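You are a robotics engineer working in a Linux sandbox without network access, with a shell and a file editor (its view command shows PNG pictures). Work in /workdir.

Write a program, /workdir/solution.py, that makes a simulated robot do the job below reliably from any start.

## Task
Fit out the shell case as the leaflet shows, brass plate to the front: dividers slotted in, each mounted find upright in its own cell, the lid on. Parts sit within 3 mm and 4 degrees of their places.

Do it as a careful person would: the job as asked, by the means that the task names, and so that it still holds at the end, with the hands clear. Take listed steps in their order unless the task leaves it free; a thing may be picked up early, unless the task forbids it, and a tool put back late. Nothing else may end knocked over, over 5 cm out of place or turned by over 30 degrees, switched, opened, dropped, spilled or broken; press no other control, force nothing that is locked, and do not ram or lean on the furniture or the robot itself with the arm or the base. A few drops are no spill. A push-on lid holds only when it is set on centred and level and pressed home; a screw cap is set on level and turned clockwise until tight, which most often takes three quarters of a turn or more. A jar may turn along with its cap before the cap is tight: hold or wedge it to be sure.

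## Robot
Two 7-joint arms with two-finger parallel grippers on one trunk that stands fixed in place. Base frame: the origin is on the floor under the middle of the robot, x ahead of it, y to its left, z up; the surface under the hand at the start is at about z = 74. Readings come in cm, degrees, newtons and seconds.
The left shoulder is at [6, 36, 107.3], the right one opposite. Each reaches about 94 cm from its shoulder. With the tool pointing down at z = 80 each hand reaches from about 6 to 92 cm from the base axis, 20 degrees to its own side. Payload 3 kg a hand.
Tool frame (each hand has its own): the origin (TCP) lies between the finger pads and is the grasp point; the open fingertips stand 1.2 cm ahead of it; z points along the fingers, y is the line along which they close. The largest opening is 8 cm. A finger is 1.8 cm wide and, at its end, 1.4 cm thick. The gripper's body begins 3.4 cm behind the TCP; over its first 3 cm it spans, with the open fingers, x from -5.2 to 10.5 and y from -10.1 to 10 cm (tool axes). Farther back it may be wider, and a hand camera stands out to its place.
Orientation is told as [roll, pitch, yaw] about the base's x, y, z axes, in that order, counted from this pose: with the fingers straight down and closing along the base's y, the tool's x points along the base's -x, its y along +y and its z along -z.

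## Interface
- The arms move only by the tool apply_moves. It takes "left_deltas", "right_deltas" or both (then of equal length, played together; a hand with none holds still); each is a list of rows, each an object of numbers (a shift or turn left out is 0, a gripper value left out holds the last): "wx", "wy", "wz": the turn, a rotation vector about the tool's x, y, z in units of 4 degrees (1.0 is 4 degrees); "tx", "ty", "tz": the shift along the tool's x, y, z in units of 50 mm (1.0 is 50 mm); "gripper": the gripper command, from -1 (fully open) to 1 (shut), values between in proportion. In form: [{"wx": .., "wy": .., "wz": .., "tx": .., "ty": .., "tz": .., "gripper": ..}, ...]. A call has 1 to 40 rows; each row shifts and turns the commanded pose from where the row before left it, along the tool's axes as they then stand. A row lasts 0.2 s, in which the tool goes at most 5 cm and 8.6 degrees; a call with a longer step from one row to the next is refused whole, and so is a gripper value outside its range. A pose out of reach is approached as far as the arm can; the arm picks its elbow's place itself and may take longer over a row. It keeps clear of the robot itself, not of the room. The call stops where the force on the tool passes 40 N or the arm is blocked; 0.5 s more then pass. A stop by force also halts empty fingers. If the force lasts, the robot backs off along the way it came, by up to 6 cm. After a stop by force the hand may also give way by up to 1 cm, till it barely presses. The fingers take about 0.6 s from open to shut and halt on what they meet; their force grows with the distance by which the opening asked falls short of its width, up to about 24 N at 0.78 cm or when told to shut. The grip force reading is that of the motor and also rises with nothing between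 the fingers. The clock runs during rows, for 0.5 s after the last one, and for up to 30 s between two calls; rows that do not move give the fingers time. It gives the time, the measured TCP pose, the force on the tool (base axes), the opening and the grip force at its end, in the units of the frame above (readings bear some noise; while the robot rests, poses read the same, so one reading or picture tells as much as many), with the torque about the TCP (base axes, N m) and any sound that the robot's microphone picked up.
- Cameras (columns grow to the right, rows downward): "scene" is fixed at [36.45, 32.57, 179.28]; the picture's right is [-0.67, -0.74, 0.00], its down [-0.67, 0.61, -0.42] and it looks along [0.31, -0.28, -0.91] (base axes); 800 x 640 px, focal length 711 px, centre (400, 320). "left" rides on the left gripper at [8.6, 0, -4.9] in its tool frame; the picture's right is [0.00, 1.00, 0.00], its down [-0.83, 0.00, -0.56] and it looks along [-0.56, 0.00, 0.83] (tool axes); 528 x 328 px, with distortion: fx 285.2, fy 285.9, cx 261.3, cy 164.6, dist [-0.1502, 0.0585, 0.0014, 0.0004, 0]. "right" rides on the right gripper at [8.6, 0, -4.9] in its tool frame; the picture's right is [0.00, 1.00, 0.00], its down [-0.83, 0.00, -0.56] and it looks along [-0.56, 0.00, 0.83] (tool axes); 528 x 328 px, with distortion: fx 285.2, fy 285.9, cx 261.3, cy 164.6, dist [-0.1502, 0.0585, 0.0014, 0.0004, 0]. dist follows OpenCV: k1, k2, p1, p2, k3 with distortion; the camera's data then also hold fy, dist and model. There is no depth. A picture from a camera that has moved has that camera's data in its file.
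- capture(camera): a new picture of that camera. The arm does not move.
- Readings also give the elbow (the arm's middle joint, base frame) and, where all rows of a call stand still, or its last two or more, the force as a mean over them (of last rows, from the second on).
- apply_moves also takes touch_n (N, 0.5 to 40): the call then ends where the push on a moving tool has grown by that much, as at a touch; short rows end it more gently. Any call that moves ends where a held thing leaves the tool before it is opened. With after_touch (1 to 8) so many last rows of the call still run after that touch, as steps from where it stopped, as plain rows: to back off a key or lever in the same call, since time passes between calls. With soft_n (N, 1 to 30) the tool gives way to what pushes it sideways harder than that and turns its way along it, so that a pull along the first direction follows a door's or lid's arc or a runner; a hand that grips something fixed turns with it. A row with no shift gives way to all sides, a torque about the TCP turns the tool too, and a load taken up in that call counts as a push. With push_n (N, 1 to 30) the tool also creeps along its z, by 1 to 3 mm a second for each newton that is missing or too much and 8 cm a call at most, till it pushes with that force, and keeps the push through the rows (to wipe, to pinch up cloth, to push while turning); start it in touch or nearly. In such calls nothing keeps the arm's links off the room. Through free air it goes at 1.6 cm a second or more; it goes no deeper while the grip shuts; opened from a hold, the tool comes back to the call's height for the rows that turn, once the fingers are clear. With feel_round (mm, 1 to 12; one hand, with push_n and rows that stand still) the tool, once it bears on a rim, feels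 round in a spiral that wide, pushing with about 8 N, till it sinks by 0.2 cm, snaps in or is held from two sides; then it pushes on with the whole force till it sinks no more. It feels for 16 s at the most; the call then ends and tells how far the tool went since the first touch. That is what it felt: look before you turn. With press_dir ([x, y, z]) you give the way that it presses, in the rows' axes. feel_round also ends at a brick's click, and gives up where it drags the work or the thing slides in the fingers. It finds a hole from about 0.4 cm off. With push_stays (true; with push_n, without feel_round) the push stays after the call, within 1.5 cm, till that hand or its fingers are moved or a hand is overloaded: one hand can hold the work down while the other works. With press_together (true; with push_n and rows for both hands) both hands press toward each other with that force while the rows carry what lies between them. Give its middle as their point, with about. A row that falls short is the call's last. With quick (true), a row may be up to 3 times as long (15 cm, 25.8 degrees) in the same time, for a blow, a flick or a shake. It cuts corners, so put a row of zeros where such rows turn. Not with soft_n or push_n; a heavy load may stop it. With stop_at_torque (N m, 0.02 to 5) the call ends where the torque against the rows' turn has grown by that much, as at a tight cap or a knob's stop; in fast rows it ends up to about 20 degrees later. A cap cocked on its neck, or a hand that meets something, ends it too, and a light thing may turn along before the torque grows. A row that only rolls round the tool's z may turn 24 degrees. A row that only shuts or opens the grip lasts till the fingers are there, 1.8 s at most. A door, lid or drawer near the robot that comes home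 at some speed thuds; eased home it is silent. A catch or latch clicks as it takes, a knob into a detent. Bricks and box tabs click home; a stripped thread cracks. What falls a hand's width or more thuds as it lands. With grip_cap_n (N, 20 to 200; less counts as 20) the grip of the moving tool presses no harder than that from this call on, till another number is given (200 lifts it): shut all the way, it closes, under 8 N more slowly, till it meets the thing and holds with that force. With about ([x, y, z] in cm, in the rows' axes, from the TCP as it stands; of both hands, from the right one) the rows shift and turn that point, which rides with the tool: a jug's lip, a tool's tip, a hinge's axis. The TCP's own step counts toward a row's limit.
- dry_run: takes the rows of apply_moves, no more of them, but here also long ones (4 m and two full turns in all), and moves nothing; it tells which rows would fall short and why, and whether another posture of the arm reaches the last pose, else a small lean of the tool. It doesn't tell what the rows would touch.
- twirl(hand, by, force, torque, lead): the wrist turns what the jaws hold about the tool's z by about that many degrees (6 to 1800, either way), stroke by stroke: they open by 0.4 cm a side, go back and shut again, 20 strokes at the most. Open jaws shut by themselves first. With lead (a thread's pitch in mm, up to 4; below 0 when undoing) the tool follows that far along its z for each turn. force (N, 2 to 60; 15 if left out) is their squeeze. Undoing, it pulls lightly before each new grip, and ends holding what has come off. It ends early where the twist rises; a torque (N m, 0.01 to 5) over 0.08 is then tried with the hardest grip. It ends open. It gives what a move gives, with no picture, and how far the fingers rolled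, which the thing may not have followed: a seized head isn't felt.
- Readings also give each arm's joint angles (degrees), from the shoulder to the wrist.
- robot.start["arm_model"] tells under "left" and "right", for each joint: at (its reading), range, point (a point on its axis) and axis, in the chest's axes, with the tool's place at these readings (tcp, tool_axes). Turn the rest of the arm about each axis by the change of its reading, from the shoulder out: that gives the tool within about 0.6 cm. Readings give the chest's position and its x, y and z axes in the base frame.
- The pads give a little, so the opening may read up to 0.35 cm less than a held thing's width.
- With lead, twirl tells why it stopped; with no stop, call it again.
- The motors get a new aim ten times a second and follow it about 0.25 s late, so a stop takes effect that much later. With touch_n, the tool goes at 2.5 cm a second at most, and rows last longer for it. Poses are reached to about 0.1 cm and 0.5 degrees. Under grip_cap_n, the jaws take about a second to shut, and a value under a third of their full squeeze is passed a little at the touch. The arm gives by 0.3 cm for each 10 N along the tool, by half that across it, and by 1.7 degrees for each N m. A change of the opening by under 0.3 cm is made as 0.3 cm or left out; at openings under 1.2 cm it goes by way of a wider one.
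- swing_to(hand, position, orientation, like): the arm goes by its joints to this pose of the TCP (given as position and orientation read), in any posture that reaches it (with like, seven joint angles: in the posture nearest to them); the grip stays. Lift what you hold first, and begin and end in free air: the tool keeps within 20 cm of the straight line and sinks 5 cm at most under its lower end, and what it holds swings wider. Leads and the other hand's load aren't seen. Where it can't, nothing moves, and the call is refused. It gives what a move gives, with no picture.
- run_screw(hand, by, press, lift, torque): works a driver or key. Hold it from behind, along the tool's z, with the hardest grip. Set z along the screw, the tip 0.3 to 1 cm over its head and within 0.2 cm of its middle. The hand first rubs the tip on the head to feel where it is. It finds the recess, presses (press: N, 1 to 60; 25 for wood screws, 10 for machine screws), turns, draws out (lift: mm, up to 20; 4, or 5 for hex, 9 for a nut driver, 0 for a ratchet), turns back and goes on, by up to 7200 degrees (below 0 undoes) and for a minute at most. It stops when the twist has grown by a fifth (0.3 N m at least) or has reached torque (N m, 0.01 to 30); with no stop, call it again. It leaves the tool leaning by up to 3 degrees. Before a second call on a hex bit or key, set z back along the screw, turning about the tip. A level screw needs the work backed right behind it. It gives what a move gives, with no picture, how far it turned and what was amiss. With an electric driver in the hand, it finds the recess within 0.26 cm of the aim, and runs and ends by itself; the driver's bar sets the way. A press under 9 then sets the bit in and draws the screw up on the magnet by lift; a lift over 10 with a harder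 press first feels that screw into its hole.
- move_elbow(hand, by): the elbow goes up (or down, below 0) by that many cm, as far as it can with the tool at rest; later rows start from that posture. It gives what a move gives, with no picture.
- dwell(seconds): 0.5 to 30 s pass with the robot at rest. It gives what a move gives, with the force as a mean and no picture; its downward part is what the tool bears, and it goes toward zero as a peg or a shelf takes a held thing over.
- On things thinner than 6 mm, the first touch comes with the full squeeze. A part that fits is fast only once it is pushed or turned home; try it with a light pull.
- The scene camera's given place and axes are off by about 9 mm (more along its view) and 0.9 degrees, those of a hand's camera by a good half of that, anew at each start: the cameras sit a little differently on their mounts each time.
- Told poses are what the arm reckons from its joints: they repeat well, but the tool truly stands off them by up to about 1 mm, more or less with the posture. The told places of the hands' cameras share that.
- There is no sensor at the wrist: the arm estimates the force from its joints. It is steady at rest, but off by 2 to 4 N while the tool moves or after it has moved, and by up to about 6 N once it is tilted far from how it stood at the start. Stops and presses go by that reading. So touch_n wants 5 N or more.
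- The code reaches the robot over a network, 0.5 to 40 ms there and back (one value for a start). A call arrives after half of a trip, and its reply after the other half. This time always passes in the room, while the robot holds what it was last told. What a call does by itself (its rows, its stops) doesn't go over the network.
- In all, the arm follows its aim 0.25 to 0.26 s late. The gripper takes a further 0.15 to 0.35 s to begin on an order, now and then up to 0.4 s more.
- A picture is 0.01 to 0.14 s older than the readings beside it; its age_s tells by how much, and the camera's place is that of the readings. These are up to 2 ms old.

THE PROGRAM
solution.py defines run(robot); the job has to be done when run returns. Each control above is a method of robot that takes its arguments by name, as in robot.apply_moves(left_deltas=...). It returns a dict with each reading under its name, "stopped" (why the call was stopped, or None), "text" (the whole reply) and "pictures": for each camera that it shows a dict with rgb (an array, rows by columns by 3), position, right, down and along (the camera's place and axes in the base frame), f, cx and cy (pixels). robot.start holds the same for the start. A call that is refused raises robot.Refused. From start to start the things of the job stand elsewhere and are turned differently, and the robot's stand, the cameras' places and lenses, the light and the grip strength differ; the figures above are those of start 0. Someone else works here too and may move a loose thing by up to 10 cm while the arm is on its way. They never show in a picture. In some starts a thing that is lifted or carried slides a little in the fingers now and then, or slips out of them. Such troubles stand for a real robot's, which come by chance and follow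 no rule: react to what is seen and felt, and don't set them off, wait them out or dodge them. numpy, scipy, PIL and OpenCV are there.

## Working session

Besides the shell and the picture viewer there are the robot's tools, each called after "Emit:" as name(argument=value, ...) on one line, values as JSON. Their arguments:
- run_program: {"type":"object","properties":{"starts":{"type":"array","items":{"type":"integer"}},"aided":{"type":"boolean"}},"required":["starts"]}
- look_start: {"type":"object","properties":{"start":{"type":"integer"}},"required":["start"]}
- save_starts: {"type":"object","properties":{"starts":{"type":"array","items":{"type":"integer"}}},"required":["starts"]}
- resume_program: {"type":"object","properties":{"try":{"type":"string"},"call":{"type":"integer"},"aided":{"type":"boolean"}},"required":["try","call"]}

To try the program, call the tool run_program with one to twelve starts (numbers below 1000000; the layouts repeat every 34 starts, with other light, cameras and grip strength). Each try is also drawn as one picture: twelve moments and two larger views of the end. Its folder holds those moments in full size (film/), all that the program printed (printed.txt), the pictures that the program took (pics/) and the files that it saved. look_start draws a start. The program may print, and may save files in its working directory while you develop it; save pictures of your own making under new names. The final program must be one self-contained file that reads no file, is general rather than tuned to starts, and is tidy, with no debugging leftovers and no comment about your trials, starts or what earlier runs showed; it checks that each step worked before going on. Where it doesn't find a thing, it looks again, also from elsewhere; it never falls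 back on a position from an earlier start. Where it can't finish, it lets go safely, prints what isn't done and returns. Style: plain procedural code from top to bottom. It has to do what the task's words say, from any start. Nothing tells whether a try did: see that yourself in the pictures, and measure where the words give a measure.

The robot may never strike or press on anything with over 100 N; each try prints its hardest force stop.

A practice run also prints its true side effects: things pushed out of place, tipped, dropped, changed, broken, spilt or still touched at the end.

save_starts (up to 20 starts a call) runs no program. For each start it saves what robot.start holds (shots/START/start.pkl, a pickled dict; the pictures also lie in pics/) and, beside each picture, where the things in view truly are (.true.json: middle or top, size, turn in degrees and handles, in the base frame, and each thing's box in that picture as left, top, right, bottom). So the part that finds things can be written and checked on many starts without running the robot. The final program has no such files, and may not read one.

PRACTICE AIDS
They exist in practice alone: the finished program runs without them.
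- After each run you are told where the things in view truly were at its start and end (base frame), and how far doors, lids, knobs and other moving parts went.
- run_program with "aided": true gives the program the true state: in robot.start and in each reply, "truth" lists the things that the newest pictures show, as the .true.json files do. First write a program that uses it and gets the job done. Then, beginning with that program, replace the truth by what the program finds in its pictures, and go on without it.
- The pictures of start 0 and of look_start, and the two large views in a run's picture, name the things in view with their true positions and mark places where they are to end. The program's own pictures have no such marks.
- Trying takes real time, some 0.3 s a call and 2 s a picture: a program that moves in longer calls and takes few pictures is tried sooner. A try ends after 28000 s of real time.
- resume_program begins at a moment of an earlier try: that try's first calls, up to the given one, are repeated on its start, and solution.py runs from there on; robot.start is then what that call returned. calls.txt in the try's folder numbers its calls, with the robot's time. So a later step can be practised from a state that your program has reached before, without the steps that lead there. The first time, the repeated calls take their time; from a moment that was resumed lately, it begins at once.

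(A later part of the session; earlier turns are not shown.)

Emit:
run_program(starts=[15,17,18,19,20,21,22,23], aided=true)

```text
start 15: the program ran to its end; ended at 491 s after 316 calls; force stops 0; side effects: none; picture: runs/043_start15/film.png
truly, at the start (base frame, cm): long divider middle [81.7, 44.7, 76.1], turned -89.0 degrees; short divider middle [82.6, -13.5, 76.1], turned -90.0 degrees; long divider middle [86.5, 44.8, 76.1], turned -89.0 degrees; short divider middle [87.4, -13.5, 76.1], turned -90.0 degrees; mounted pink scallop middle [64.0, -22.7, 75.8], turned -159.0 degrees; mounted green sea glass middle [57.3, -4.5, 75.6], turned 175.0 degrees; mounted white sand dollar middle [76.6, -14.5, 75.7], turned 1.0 degrees; mounted brown cockle middle [56.7, -19.8, 75.9], turned 94.0 degrees; mounted orange starfish middle [75.8, -5.7, 75.8], turned -113.0 degrees; mounted purple scallop middle [60.8, -13.5, 75.8], turned -44.0 degrees; mounted blue sea glass middle [71.2, -22.7, 75.6], turned 106.0 degrees; mounted beige whelk middle [68.3, -5.7, 76.1], turned -44.0 degrees; mounted yellow cockle middle [68.3, -13.5, 75.9], turned -113.0 degrees; glazed case lid middle [66.7, 44.6, 76.5], turned -89.0 degrees; shell case middle [73.8, 14.5, 76.3], turned -90.0 degrees; mounted shell board middle [72.8, -13.5, 74.8], turned -90.0 degrees
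truly, at the end (base frame, cm): long divider middle [65.3, 30.3, 78.2], turned -12.0 degrees; short divider middle [59.4, 26.6, 79.6], turned -105.0 degrees; long divider middle [79.1, 20.9, 77.9], turned -174.0 degrees; short divider middle [82.0, -13.4, 76.1], turned -90.0 degrees; mounted pink scallop middle [58.7, -22.7, 75.8], turned -158.0 degrees; mounted green sea glass middle [51.9, -4.5, 75.6], turned 175.0 degrees; mounted white sand dollar middle [71.2, -14.5, 75.7], turned 1.0 degrees; mounted brown cockle middle [51.4, -19.9, 75.9], turned 94.0 degrees; mounted orange starfish middle [70.4, -5.7, 75.8], turned -113.0 degrees; mounted purple scallop middle [55.4, -13.5, 75.8], turned -44.0 degrees; mounted blue sea glass middle [65.9, -22.7, 75.6], turned 106.0 degrees; mounted beige whelk middle [62.9, -5.7, 76.1], turned -44.0 degrees; mounted yellow cockle middle [62.9, -13.5, 75.9], turned -113.0 degrees; glazed case lid middle [64.6, 44.8, 76.5], turned -90.0 degrees; shell case middle [64.6, 27.3, 77.7], turned -12.0 degrees; case lid board middle [70.3, 44.6, 74.8], turned -89.0 degrees

start 17: the program ran to its end; ended at 261 s after 139 calls; force stops 0; side effects: none; picture: runs/043_start17/film.png
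truly, at the start (base frame, cm): long divider middle [81.2, 32.3, 76.1], turned -88.0 degrees; short divider middle [81.9, -22.9, 76.1], turned -87.0 degrees; long divider middle [86.0, 32.5, 76.1], turned -88.0 degrees; short divider middle [86.7, -22.7, 76.1], turned -87.0 degrees; mounted pink scallop middle [67.9, -31.3, 75.8], turned -87.0 degrees; mounted green sea glass middle [55.5, -15.1, 75.6], turned 78.0 degrees; mounted white sand dollar middle [75.1, -23.2, 75.7], turned -87.0 degrees; mounted brown cockle middle [56.6, -21.9, 75.9], turned -100.0 degrees; mounted orange starfish middle [74.7, -15.4, 75.8], turned -110.0 degrees; mounted purple scallop middle [81.7, -37.1, 75.5], turned 128.0 degrees; mounted blue sea glass middle [77.7, -28.9, 75.6], turned 170.0 degrees; mounted beige whelk middle [67.2, -15.7, 76.1], turned -41.0 degrees; mounted yellow cockle middle [66.6, -25.7, 75.9], turned 96.0 degrees; glazed case lid middle [66.2, 31.7, 76.5], turned -88.0 degrees; shell case middle [73.8, 4.5, 76.3], turned -90.0 degrees; case lid board middle [71.4, 31.9, 74.8], turned -88.0 degrees
truly, at the end (base frame, cm): long divider middle [68.2, 4.5, 76.5], turned -90.0 degrees; short divider middle [79.0, -22.9, 76.1], turned -87.0 degrees; long divider middle [85.0, 32.4, 76.1], turned -88.0 degrees; short divider middle [83.8, -22.7, 76.1], turned -87.0 degrees; mounted pink scallop middle [65.2, -31.5, 75.8], turned -87.0 degrees; mounted green sea glass middle [52.6, -15.4, 75.6], turned 79.0 degrees; mounted white sand dollar middle [72.2, -23.3, 75.7], turned -87.0 degrees; mounted brown cockle middle [53.7, -22.3, 75.9], turned -99.0 degrees; mounted orange starfish middle [71.8, -15.5, 75.8], turned -110.0 degrees; mounted purple scallop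 middle [59.0, -34.6, 75.8], turned 141.0 degrees; mounted blue sea glass middle [75.0, -29.0, 75.6], turned 171.0 degrees; mounted beige whelk middle [64.3, -15.9, 76.1], turned -41.0 degrees; mounted yellow cockle middle [63.7, -25.9, 75.9], turned 96.0 degrees; glazed case lid middle [65.3, 31.7, 76.5], turned -88.0 degrees; shell case middle [65.1, 4.5, 76.3], turned -90.0 degrees; mounted shell board middle [69.2, -23.5, 74.8], turned -87.0 degrees

start 18: the program ran to its end; ended at 521 s after 309 calls; force stops 0; side effects: none; picture: runs/043_start18/film.png
truly, at the start (base frame, cm): long divider middle [81.4, 37.6, 76.1], turned -92.0 degrees; short divider middle [82.6, -18.5, 76.1], turned -90.0 degrees; long divider middle [86.2, 37.4, 76.1], turned -92.0 degrees; short divider middle [87.4, -18.5, 76.1], turned -90.0 degrees; mounted pink scallop middle [68.3, -26.3, 75.8], turned -90.0 degrees; mounted green sea glass middle [63.1, -6.7, 75.6], turned 19.0 degrees; mounted white sand dollar middle [75.8, -18.5, 75.7], turned -90.0 degrees; mounted brown cockle middle [69.0, -32.7, 75.5], turned 12.0 degrees; mounted orange starfish middle [75.8, -10.7, 75.8], turned -113.0 degrees; mounted purple scallop middle [57.0, -25.1, 75.8], turned 173.0 degrees; mounted blue sea glass middle [78.3, -26.7, 75.6], turned -56.0 degrees; mounted beige whelk middle [69.8, -10.6, 76.1], turned 78.0 degrees; mounted yellow cockle middle [68.2, -16.4, 75.9], turned -171.0 degrees; glazed case lid middle [65.8, 34.8, 76.5], turned -4.0 degrees; mounted shell board middle [72.8, -18.5, 74.8], turned -90.0 degrees; shell case middle [73.8, 9.5, 76.3], turned -90.0 degrees
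truly, at the end (base frame, cm): long divider middle [77.5, 32.4, 75.0], turned -92.0 degrees; short divider middle [78.3, -18.5, 76.1], turned -91.0 degrees; long divider middle [84.9, 37.6, 76.1], turned -91.0 degrees; short divider middle [83.0, -18.6, 76.1], turned -91.0 degrees; mounted pink scallop middle [63.9, -26.2, 75.8], turned -90.0 degrees; mounted green sea glass middle [58.9, -6.5, 75.6], turned 19.0 degrees; mounted white sand dollar middle [71.4, -18.5, 75.7], turned -91.0 degrees; mounted brown cockle middle [57.0, -19.3, 75.9], turned 11.0 degrees; mounted orange starfish middle [71.5, -10.7, 75.8], turned -114.0 degrees; mounted purple scallop middle [52.6, -24.9, 75.8], turned 173.0 degrees; mounted blue sea glass middle [73.9, -26.7, 75.6], turned -56.0 degrees; mounted beige whelk middle [65.5, -10.5, 76.1], turned 77.0 degrees; mounted yellow cockle middle [63.9, -16.3, 75.9], turned -172.0 degrees; glazed case lid middle [64.4, 34.9, 76.5], turned -4.0 degrees; case lid board middle [70.3, 37.9, 74.8], turned -91.0 degrees; mounted shell board middle [68.4, -18.5, 74.8], turned -91.0 degrees

start 19: the program ran to its end; ended at 791 s after 549 calls; force stops 0; side effects: none; picture: runs/043_start19/film.png
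truly, at the start (base frame, cm): long divider middle [80.5, 33.8, 76.1], turned -87.0 degrees; short divider middle [82.6, -23.5, 76.1], turned -90.0 degrees; long divider middle [85.2, 34.1, 76.1], turned -87.0 degrees; short divider middle [87.4, -23.5, 76.1], turned -90.0 degrees; mounted pink scallop middle [68.3, -31.3, 75.8], turned -90.0 degrees; mounted green sea glass middle [62.2, -10.6, 75.6], turned -76.0 degrees; mounted white sand dollar middle [74.2, -23.2, 75.7], turned -178.0 degrees; mounted brown cockle middle [54.8, -33.9, 75.6], turned -176.0 degrees; mounted orange starfish middle [78.0, -13.3, 75.8], turned -31.0 degrees; mounted purple scallop middle [62.1, -30.9, 75.8], turned -104.0 degrees; mounted blue sea glass middle [74.3, -28.9, 75.6], turned -6.0 degrees; mounted beige whelk middle [69.7, -13.6, 76.1], turned -169.0 degrees; mounted yellow cockle middle [68.3, -23.5, 75.9], turned -113.0 degrees; glazed case lid middle [65.5, 32.9, 76.5], turned -87.0 degrees; mounted shell board middle [72.8, -23.5, 74.8], turned -90.0 degrees; case lid board middle [70.7, 33.2, 74.8], turned -87.0 degrees
truly, at the end (base frame, cm): long divider middle [57.5, 5.3, 77.2], turned 61.0 degrees; short divider middle [79.1, -23.6, 76.1], turned -90.0 degrees; long divider middle [50.0, 5.8, 78.2], turned -178.0 degrees; short divider middle [83.8, -23.6, 76.1], turned -90.0 degrees; mounted pink scallop middle [64.8, -31.5, 75.8], turned -90.0 degrees; mounted green sea glass middle [58.8, -13.2, 75.6], turned -76.0 degrees; mounted white sand dollar middle [70.6, -23.4, 75.7], turned -178.0 degrees; mounted brown cockle middle [54.6, -22.7, 75.9], turned -161.0 degrees; mounted orange starfish middle [74.4, -13.5, 75.8], turned -30.0 degrees; mounted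 purple scallop middle [58.6, -31.1, 75.8], turned -104.0 degrees; mounted blue sea glass middle [70.8, -29.1, 75.6], turned -6.0 degrees; mounted beige whelk middle [66.1, -13.8, 76.1], turned -168.0 degrees; mounted yellow cockle middle [64.7, -23.7, 75.9], turned -113.0 degrees; glazed case lid middle [65.5, 33.0, 76.5], turned -87.0 degrees; case lid board middle [70.6, 33.3, 74.8], turned -87.0 degrees; mounted shell board middle [69.2, -23.7, 74.8], turned -90.0 degrees

start 20: the program ran to its end; ended at 333 s after 183 calls; force stops 0; side effects: none; picture: runs/043_start20/film.png
truly, at the start (base frame, cm): long divider middle [80.9, 32.5, 76.1], turned -92.0 degrees; short divider middle [82.6, -23.5, 76.1], turned -90.0 degrees; long divider middle [85.7, 32.3, 76.1], turned -92.0 degrees; short divider middle [87.4, -23.5, 76.1], turned -90.0 degrees; mounted pink scallop middle [68.3, -31.3, 75.8], turned -90.0 degrees; mounted green sea glass middle [55.1, -13.4, 75.4], turned -73.0 degrees; mounted white sand dollar middle [75.8, -23.5, 75.7], turned -90.0 degrees; mounted brown cockle middle [61.8, -27.2, 75.9], turned -50.0 degrees; mounted orange starfish middle [76.8, -11.4, 75.8], turned -12.0 degrees; mounted purple scallop middle [61.0, -20.5, 75.8], turned -28.0 degrees; mounted blue sea glass middle [75.3, -29.8, 75.6], turned 58.0 degrees; mounted beige whelk middle [68.3, -15.7, 76.1], turned -44.0 degrees; mounted yellow cockle middle [68.3, -23.5, 75.9], turned -113.0 degrees; glazed case lid middle [66.2, 28.8, 76.5], turned -3.0 degrees; mounted shell board middle [72.8, -23.5, 74.8], turned -90.0 degrees; shell case middle [73.8, 4.5, 76.3], turned -90.0 degrees
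truly, at the end (base frame, cm): long divider middle [59.4, 11.2, 77.9], turned -89.0 degrees; short divider middle [79.2, -23.5, 76.1], turned -90.0 degrees; long divider middle [84.2, 32.4, 76.1], turned -92.0 degrees; short divider middle [83.9, -23.4, 76.1], turned -90.0 degrees; mounted pink scallop middle [64.9, -31.3, 75.8], turned -90.0 degrees; mounted green sea glass middle [54.6, -13.1, 75.6], turned -131.0 degrees; mounted white sand dollar middle [72.3, -23.5, 75.7], turned -90.0 degrees; mounted brown cockle middle [58.3, -27.3, 75.9], turned -50.0 degrees; mounted orange starfish middle [73.3, -11.4, 75.8], turned -11.0 degrees; mounted purple scallop middle [57.5, -20.6, 75.8], turned -28.0 degrees; mounted blue sea glass middle [71.9, -29.8, 75.6], turned 58.0 degrees; mounted beige whelk middle [64.8, -15.7, 76.1], turned -44.0 degrees; mounted yellow cockle middle [64.8, -23.5, 75.9], turned -113.0 degrees; glazed case lid middle [64.7, 28.8, 76.5], turned -3.0 degrees; shell case middle [65.2, 4.5, 76.3], turned -90.0 degrees; mounted shell board middle [69.3, -23.5, 74.8], turned -90.0 degrees

start 21: the program ran to its end; ended at 640 s after 415 calls; force stops 0; side effects: none; picture: runs/043_start21/film.png
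truly, at the start (base frame, cm): long divider middle [80.5, 32.4, 76.1], turned -94.0 degrees; short divider middle [82.6, -23.5, 76.1], turned -90.0 degrees; long divider middle [85.3, 32.1, 76.1], turned -94.0 degrees; short divider middle [87.4, -23.5, 76.1], turned -90.0 degrees; mounted pink scallop middle [68.3, -31.3, 75.8], turned -90.0 degrees; mounted green sea glass middle [54.6, -16.6, 75.3], turned -21.0 degrees; mounted white sand dollar middle [78.5, -22.3, 75.7], turned -20.0 degrees; mounted brown cockle middle [54.8, -29.8, 75.6], turned 85.0 degrees; mounted orange starfish middle [77.9, -12.4, 75.8], turned 2.0 degrees; mounted purple scallop middle [62.9, -30.9, 75.8], turned -2.0 degrees; mounted blue sea glass middle [75.8, -31.3, 75.6], turned -67.0 degrees; mounted beige whelk middle [71.9, -11.3, 76.1], turned 126.0 degrees; mounted yellow cockle middle [68.3, -23.5, 75.9], turned -113.0 degrees; glazed case lid middle [65.6, 33.3, 76.5], turned -94.0 degrees; shell case middle [73.8, 4.5, 76.3], turned -90.0 degrees; case lid board middle [70.7, 33.0, 74.8], turned -94.0 degrees
truly, at the end (base frame, cm): long divider middle [68.2, 4.7, 76.5], turned -90.0 degrees; short divider middle [65.1, 8.2, 76.5], turned -180.0 degrees; long divider middle [62.0, 4.7, 76.5], turned -90.0 degrees; short divider middle [65.1, 1.1, 76.5], turned -180.0 degrees; mounted pink scallop middle [64.8, -31.2, 75.8], turned -90.0 degrees; mounted green sea glass middle [54.7, -16.5, 75.6], turned -20.0 degrees; mounted white sand dollar middle [75.0, -22.3, 75.7], turned -20.0 degrees; mounted brown cockle middle [61.9, -15.5, 75.9], turned 84.0 degrees; mounted orange starfish middle [74.4, -12.4, 75.8], turned 2.0 degrees; mounted purple scallop middle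 [59.3, -30.9, 75.8], turned -2.0 degrees; mounted blue sea glass middle [72.3, -31.3, 75.6], turned -67.0 degrees; mounted beige whelk middle [68.4, -11.3, 76.1], turned 126.0 degrees; mounted yellow cockle middle [64.8, -23.5, 75.9], turned -113.0 degrees; glazed case lid middle [64.6, 33.4, 76.5], turned -93.0 degrees; case lid board middle [69.8, 33.1, 74.8], turned -93.0 degrees; mounted shell board middle [69.2, -23.5, 74.8], turned -90.0 degrees

start 22: the program ran to its end; ended at 619 s after 385 calls; force stops 0; side effects: none; picture: runs/043_start22/film.png
truly, at the start (base frame, cm): long divider middle [82.6, 32.5, 76.1], turned -90.0 degrees; short divider middle [82.6, -23.5, 76.1], turned -90.0 degrees; long divider middle [87.4, 32.5, 76.1], turned -90.0 degrees; short divider middle [87.4, -23.5, 76.1], turned -90.0 degrees; mounted pink scallop middle [67.1, -31.8, 75.8], turned -5.0 degrees; mounted green sea glass middle [54.7, -10.4, 75.3], turned 83.0 degrees; mounted white sand dollar middle [74.5, -19.3, 75.7], turned 93.0 degrees; mounted brown cockle middle [59.2, -34.5, 75.9], turned 88.0 degrees; mounted orange starfish middle [78.7, -13.8, 75.8], turned -100.0 degrees; mounted purple scallop middle [56.4, -22.3, 75.8], turned 136.0 degrees; mounted blue sea glass middle [75.8, -31.3, 75.6], turned -67.0 degrees; mounted beige whelk middle [67.0, -18.2, 76.1], turned -175.0 degrees; mounted yellow cockle middle [65.1, -24.4, 75.9], turned -150.0 degrees; glazed case lid middle [68.2, 30.8, 76.5], turned 77.0 degrees; mounted shell board middle [72.8, -23.5, 74.8], turned -90.0 degrees; shell case middle [73.8, 4.5, 76.3], turned -90.0 degrees
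truly, at the end (base frame, cm): long divider middle [68.3, 4.6, 76.5], turned -90.0 degrees; short divider middle [79.2, -23.5, 76.1], turned -90.0 degrees; long divider middle [82.2, 32.2, 75.0], turned -90.0 degrees; short divider middle [84.0, -23.5, 76.1], turned -90.0 degrees; mounted pink scallop middle [63.6, -31.8, 75.8], turned -5.0 degrees; mounted green sea glass middle [54.8, -12.8, 75.6], turned 84.0 degrees; mounted white sand dollar middle [71.1, -19.3, 75.7], turned 93.0 degrees; mounted brown cockle middle [55.8, -34.5, 75.9], turned 88.0 degrees; mounted orange starfish middle [75.3, -13.8, 75.8], turned -100.0 degrees; mounted purple scallop middle [54.9, -22.4, 75.8], turned 136.0 degrees; mounted blue sea glass middle [72.4, -31.3, 75.6], turned -67.0 degrees; mounted beige whelk middle [63.6, -18.2, 76.1], turned -175.0 degrees; mounted yellow cockle middle [61.6, -24.4, 75.9], turned -150.0 degrees; glazed case lid middle [65.7, 30.8, 76.5], turned 77.0 degrees; case lid board middle [70.3, 32.5, 74.8], turned -90.0 degrees; mounted shell board middle [69.3, -23.5, 74.8], turned -90.0 degrees

start 23: the program ran to its end; ended at 269 s after 151 calls; force stops 0; side effects: none; picture: runs/043_start23/film.png
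truly, at the start (base frame, cm): long divider middle [80.2, 28.7, 76.1], turned -92.0 degrees; short divider middle [82.6, -28.5, 76.1], turned -90.0 degrees; long divider middle [85.0, 28.5, 76.1], turned -92.0 degrees; short divider middle [87.4, -28.5, 76.1], turned -90.0 degrees; mounted pink scallop middle [67.3, -37.2, 75.8], turned 38.0 degrees; mounted green sea glass middle [56.0, -18.5, 75.6], turned 119.0 degrees; mounted white sand dollar middle [78.4, -27.1, 75.7], turned 159.0 degrees; mounted brown cockle middle [56.0, -40.7, 75.9], turned -31.0 degrees; mounted orange starfish middle [69.6, -23.5, 75.8], turned -37.0 degrees; mounted purple scallop middle [57.2, -30.4, 75.8], turned 17.0 degrees; mounted blue sea glass middle [75.5, -33.3, 75.6], turned 159.0 degrees; mounted beige whelk middle [65.2, -15.7, 76.1], turned -99.0 degrees; mounted yellow cockle middle [68.8, -30.0, 75.9], turned 26.0 degrees; glazed case lid middle [67.3, 27.5, 76.5], turned 84.0 degrees; shell case middle [73.8, -0.5, 76.3], turned -90.0 degrees; case lid board middle [70.5, 29.1, 74.8], turned -92.0 degrees
truly, at the end (base frame, cm): long divider middle [58.8, 1.5, 77.7], turned 114.0 degrees; short divider middle [79.7, -28.5, 76.1], turned -90.0 degrees; long divider middle [85.1, 28.5, 76.1], turned -92.0 degrees; short divider middle [84.5, -28.5, 76.1], turned -90.0 degrees; mounted pink scallop middle [64.4, -37.2, 75.8], turned 38.0 degrees; mounted green sea glass middle [55.4, -18.4, 75.6], turned 119.0 degrees; mounted white sand dollar middle [75.5, -27.1, 75.7], turned 159.0 degrees; mounted brown cockle middle [55.3, -39.1, 75.9], turned -31.0 degrees; mounted orange starfish middle [66.7, -23.5, 75.8], turned -38.0 degrees; mounted purple scallop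 middle [54.2, -30.4, 75.8], turned 17.0 degrees; mounted blue sea glass middle [72.6, -33.3, 75.6], turned 159.0 degrees; mounted beige whelk middle [62.3, -18.1, 76.1], turned -99.0 degrees; mounted yellow cockle middle [65.9, -30.0, 75.9], turned 26.0 degrees; glazed case lid middle [67.3, 27.5, 76.5], turned 84.0 degrees; mounted shell board middle [69.8, -28.5, 74.8], turned -90.0 degrees
```

```bash
cd /workdir; for s in 17 18 20 22 23; do echo "== $s"; grep -v '^$' runs/043_start$s/printed.txt | awk '/MARK drawn/{f=1} f' | grep -E "EVENT|FALLEN|      T|roll|fallen|gripped|missed|giver|taker|Stopped|Trace|Error|RESULT" | grep -v "EVENT slip" | cut -c1-150 | head -24; done
```

```text
== 17
   gripped left t=208 [80.07 35.26 77.00 | y -87.51 t 0.10 0.00] F [-0.1, -0.4, -0.1] gap 0.37 28.9  
EVENT injected left [68.20 7.54 81.70 | y -89.91 t -2.80 -0.00] gap 0.0
FALLEN 30 [74.67 4.89 74.62 | y 0.19 t 1.79 -24.93]
      T long divider [68.2, 4.5, 76.5] 0.0 0
      T long divider [85.0, 32.4, 76.1] 2.0 0
   roll 25 ways [np.float64(-0.9), np.float64(-0.93), np.float64(-1.03), np.float64(-1.03), np.float64(-1.1), np.float64(-1.1), np.float64(-1.11), np.
   at fallen 3.30 left t=248 [73.51 11.37 79.48 | y -89.40 t 1.67 -14.48] F [0.4, 0.9, -0.3] gap 2.32 0.1 stopped in row 2 (left hand): the force on t
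   missed left t=248 [73.51 11.37 79.48 | y -89.40 t 1.67 -14.48] F [0.4, 0.9, -0.3] gap 2.32 0.1 stopped in row 2 (left hand): the force on the tool 
Traceback (most recent call last):
  File "solution.py", line 1282, in locate_fallen_divider
    pose = spot_fallen_divider(views, kind, target)
  File "solution.py", line 866, in spot_fallen_divider
== 18
   gripped left t=216 [80.28 40.80 76.99 | y -91.23 t -0.10 0.20] F [-0.9, 0.7, -0.4] gap 0.36 23.8  
EVENT injected left [68.66 27.77 82.41 | y -90.53 t 0.10 0.20] gap 0.0
FALLEN 28 [77.67 32.53 75.32 | y -6.11 t 7.74 104.14]
      T long divider [77.5, 32.4, 75.0] -2.0 90
      T long divider [84.9, 37.6, 76.1] -1.0 0
   roll -104 ways [np.float64(0.05), np.float64(-0.01), -0.98, -0.98, -0.98, -0.99, -0.99, -0.99]
   at fallen 0.55 left t=254 [77.45 23.10 77.11 | y 85.75 t -0.78 14.09] F [0.3, 0.2, 1.5] gap 3.6 0.4 stopped in row 2 (left hand): the force on the 
   missed left t=254 [77.45 23.10 77.11 | y 85.75 t -0.78 14.09] F [0.3, 0.2, 1.5] gap 3.6 0.4 stopped in row 2 (left hand): the force on the tool cha
FALLEN 31 [77.67 32.50 75.07 | y -2.55 t 4.02 101.65]
      T long divider [77.5, 32.4, 75.0] -2.0 90
      T long divider [84.9, 37.6, 76.1] -1.0 0
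   roll -102 ways [np.float64(-0.13), np.float64(-0.19), -0.98, -0.98, -0.98, -0.99, -0.99, -0.99]
   at fallen 1.22 left t=290 [78.51 41.95 77.19 | y -92.26 t 0.15 11.60] F [-0.1, -0.3, 1.9] gap 3.57 0.4 stopped in row 2 (left hand): the force on t
   missed left t=290 [78.51 41.95 77.19 | y -92.26 t 0.15 11.60] F [-0.1, -0.3, 1.9] gap 3.57 0.4 stopped in row 2 (left hand): the force on the tool 
FALLEN 34 [77.68 32.50 74.98 | y -2.14 t 3.65 101.05]
      T long divider [77.5, 32.4, 75.0] -2.0 90
      T long divider [84.9, 37.6, 76.1] -1.0 0
   roll -101 ways [np.float64(-0.13), np.float64(-0.19), -0.98, -0.98, -0.98, -0.99, -0.99, -0.99]
   at fallen 1.17 left t=321 [77.79 24.05 77.12 | y 88.09 t 0.57 10.99] F [1.4, 1.0, 1.0] gap 3.66 0.1 stopped in row 2 (left hand): the force on the 
   missed left t=321 [77.79 24.05 77.12 | y 88.09 t 0.57 10.99] F [1.4, 1.0, 1.0] gap 3.66 0.1 stopped in row 2 (left hand): the force on the tool cha
FALLEN 37 [77.68 32.51 75.02 | y -1.73 t 3.47 101.96]
      T long divider [77.5, 32.4, 75.0] -2.0 90
      T long divider [84.9, 37.6, 76.1] -1.0 0
   roll -102 ways [np.float64(-0.13), np.float64(-0.19), -0.98, -0.98, -0.98, -0.99, -0.99, -0.99]
== 20
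   gripped left t=244 [79.48 35.66 76.97 | y -92.16 t -0.20 -0.09] F [-0.6, -2.4, -1.1] gap 0.38 33.4  
EVENT injected left [55.43 7.48 82.56 | y -90.56 t -0.10 0.10] gap 0.0
FALLEN 31 [68.18 4.19 74.13 | y 1.11 t 3.26 -23.27]
      T long divider [59.5, 11.4, 78.0] 3.0 91
      T long divider [84.2, 32.4, 76.1] -2.0 0
   roll 23 ways [np.float64(-1.03), np.float64(-1.03), np.float64(-1.09), np.float64(-1.09), np.float64(-1.1), np.float64(-1.1), np.float64(-1.16), np
   at fallen 1.91 left t=283 [67.43 7.13 77.01 | y -88.69 t 3.04 -13.72] F [0.6, 0.2, 2.2] gap 2.24 0.1 stopped in row 2 (left hand): the force on the
   missed left t=283 [67.43 7.13 77.01 | y -88.69 t 3.04 -13.72] F [0.6, 0.2, 2.2] gap 2.24 0.1 stopped in row 2 (left hand): the force on the tool ch
FALLEN 34 [67.36 5.26 75.35 | y -0.01 t -0.02 1.51]
      T long divider [59.4, 11.2, 77.9] 1.0 90
      T long divider [84.2, 32.4, 76.1] -2.0 0
   roll -2 ways [np.float64(0.21), np.float64(0.21), np.float64(0.14), np.float64(0.14), np.float64(-0.24), np.float64(-0.24), np.float64(-0.31), np.f
   at fallen 0.03 left t=318 [67.39 11.88 76.84 | y -90.06 t 0.10 1.50] F [1.5, -1.7, 0.6] gap 1.82 0.0  
   missed left t=319 [67.39 11.88 76.84 | y -90.06 t 0.10 1.50] F [1.6, -1.6, 0.5] gap 0.0 25.6  
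Traceback (most recent call last):
  File "solution.py", line 1282, in locate_fallen_divider
    pose = spot_fallen_divider(views, kind, target)
  File "solution.py", line 866, in spot_fallen_divider
== 22
   gripped left t=251 [80.06 35.71 76.93 | y -89.89 t 0.10 -0.10] F [-0.1, -0.1, -0.3] gap 0.37 29.0  
EVENT injected left [55.40 7.57 81.59 | y -89.99 t 0.00 -0.10] gap 0.33
      T long divider [68.3, 4.6, 76.5] 0.0 0
      T long divider [84.9, 32.5, 76.1] 0.0 0
RESULT divider [65.25 4.84 74.00 | y -0.27 t 0.00 0.00]
      T long divider [68.3, 4.6, 76.5] 0.0 0
      T long divider [84.9, 32.5, 76.1] 0.0 0
   gripped left t=368 [84.91 35.67 77.02 | y -89.99 t 0.20 -0.10] F [-0.2, -0.5, -0.2] gap 0.37 28.7  
EVENT injected left [84.89 35.72 82.44 | y -89.99 t 0.20 -0.20] gap 0.0
FALLEN 41 [82.86 32.47 75.59 | y 0.05 t 0.36 -120.34]
      T long divider [68.3, 4.6, 76.5] 0.0 0
      T long divider [82.9, 32.2, 75.5] 0.0 112
   roll 120 ways [0.27, 0.27, 0.21, 0.21, np.float64(-0.28), np.float64(-0.34), np.float64(-0.69), np.float64(-0.69)]
   at fallen 0.26 left t=408 [82.54 41.88 76.84 | y -89.50 t 0.22 -14.00] F [0.7, -0.9, 0.2] gap 3.63 0.0 stopped in row 2 (left hand): the force on t
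   missed left t=410 [82.54 41.87 76.85 | y -89.50 t 0.22 -14.10] F [0.5, 0.1, 0.3] gap 0.0 21.5  
FALLEN 44 [82.23 32.39 75.10 | y 0.04 t 0.30 -81.59]
      T long divider [68.3, 4.6, 76.5] 0.0 0
      T long divider [82.2, 32.2, 75.0] 0.0 90
   roll 82 ways [-0.98, -0.99, -0.99, -1.0, -1.04, -1.05, -1.05, -1.06]
   at fallen 1.32 left t=440 [82.55 38.50 77.41 | y -89.79 t -0.03 8.10] F [0.2, -0.8, 0.6] gap 3.59 0.1 stopped in row 2 (left hand): the force on th
   missed left t=440 [82.55 38.50 77.41 | y -89.79 t -0.03 8.10] F [0.2, -0.8, 0.6] gap 3.59 0.1 stopped in row 2 (left hand): the force on the tool c
FALLEN 47 [82.23 32.40 75.08 | y 0.07 t 0.31 -82.73]
      T long divider [68.3, 4.6, 76.5] 0.0 0
      T long divider [82.2, 32.2, 75.0] 0.0 90
== 23
   gripped left t=245 [80.17 25.63 76.97 | y 87.71 t 0.00 0.00] F [0.4, -0.1, -0.5] gap 0.35 43.5  
EVENT injected left [55.38 2.52 82.56 | y -90.29 t 0.10 -0.20] gap 0.0
Traceback (most recent call last):
  File "solution.py", line 1282, in locate_fallen_divider
    pose = spot_fallen_divider(views, kind, target)
  File "solution.py", line 866, in spot_fallen_divider
```

```bash
cd /workdir && ls && wc -l src/*.py && cat mk.sh
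```

```text
__pycache__
cam.py
chk.py
data.py
dragstat.py
dstat.py
dstat2.py
dv.py
e1.py
e10.py
e11.py
e12.py
e13.py
e14.py
e15.py
e16.py
e17.py
e18.py
e19.py
e2.py
e20.py
e21.py
e22.py
e23.py
e3.py
e4.py
e5.py
e6.py
e7.py
e8.py
e9.py
ed.py
firststat.py
fit0.py
full.py
lf.py
lib0.py
m0_left.npy
m0_right.npy
mk.sh
mkstate.py
mont.py
old_case_part.txt
p.py
pics
rel.py
rs.py
runs
shots
solution.py
src
src_bak_042
start0
state.py
t1.py
t10.py
t11.py
t12.py
t13.py
t14.py
t15.py
t16.py
t17.py
t18.py
t19.py
t2.py
t20.py
t21.py
t22.py
t23.py
t24.py
t25.py
t26.py
t3.py
t4.py
t5.py
t6.py
t7.py
t8.py
t9.py
tr.py
v
  103 src/a_head.py
   85 src/b_geom.py
  131 src/c_motion.py
  176 src/d_vision.py
   84 src/dbg.py
  192 src/e_parts.py
  184 src/f_survey.py
  252 src/g_looks.py
  280 src/h_dividers.py
  358 src/i_finds.py
   99 src/j_lid.py
   90 src/k_main.py
 2034 total
#!/bin/bash
# usage: mk.sh experiment.py
cd /workdir; cat src/[a-z]_*.py src/dbg.py "$@" > solution.py; python3 -m py_compile solution.py
```

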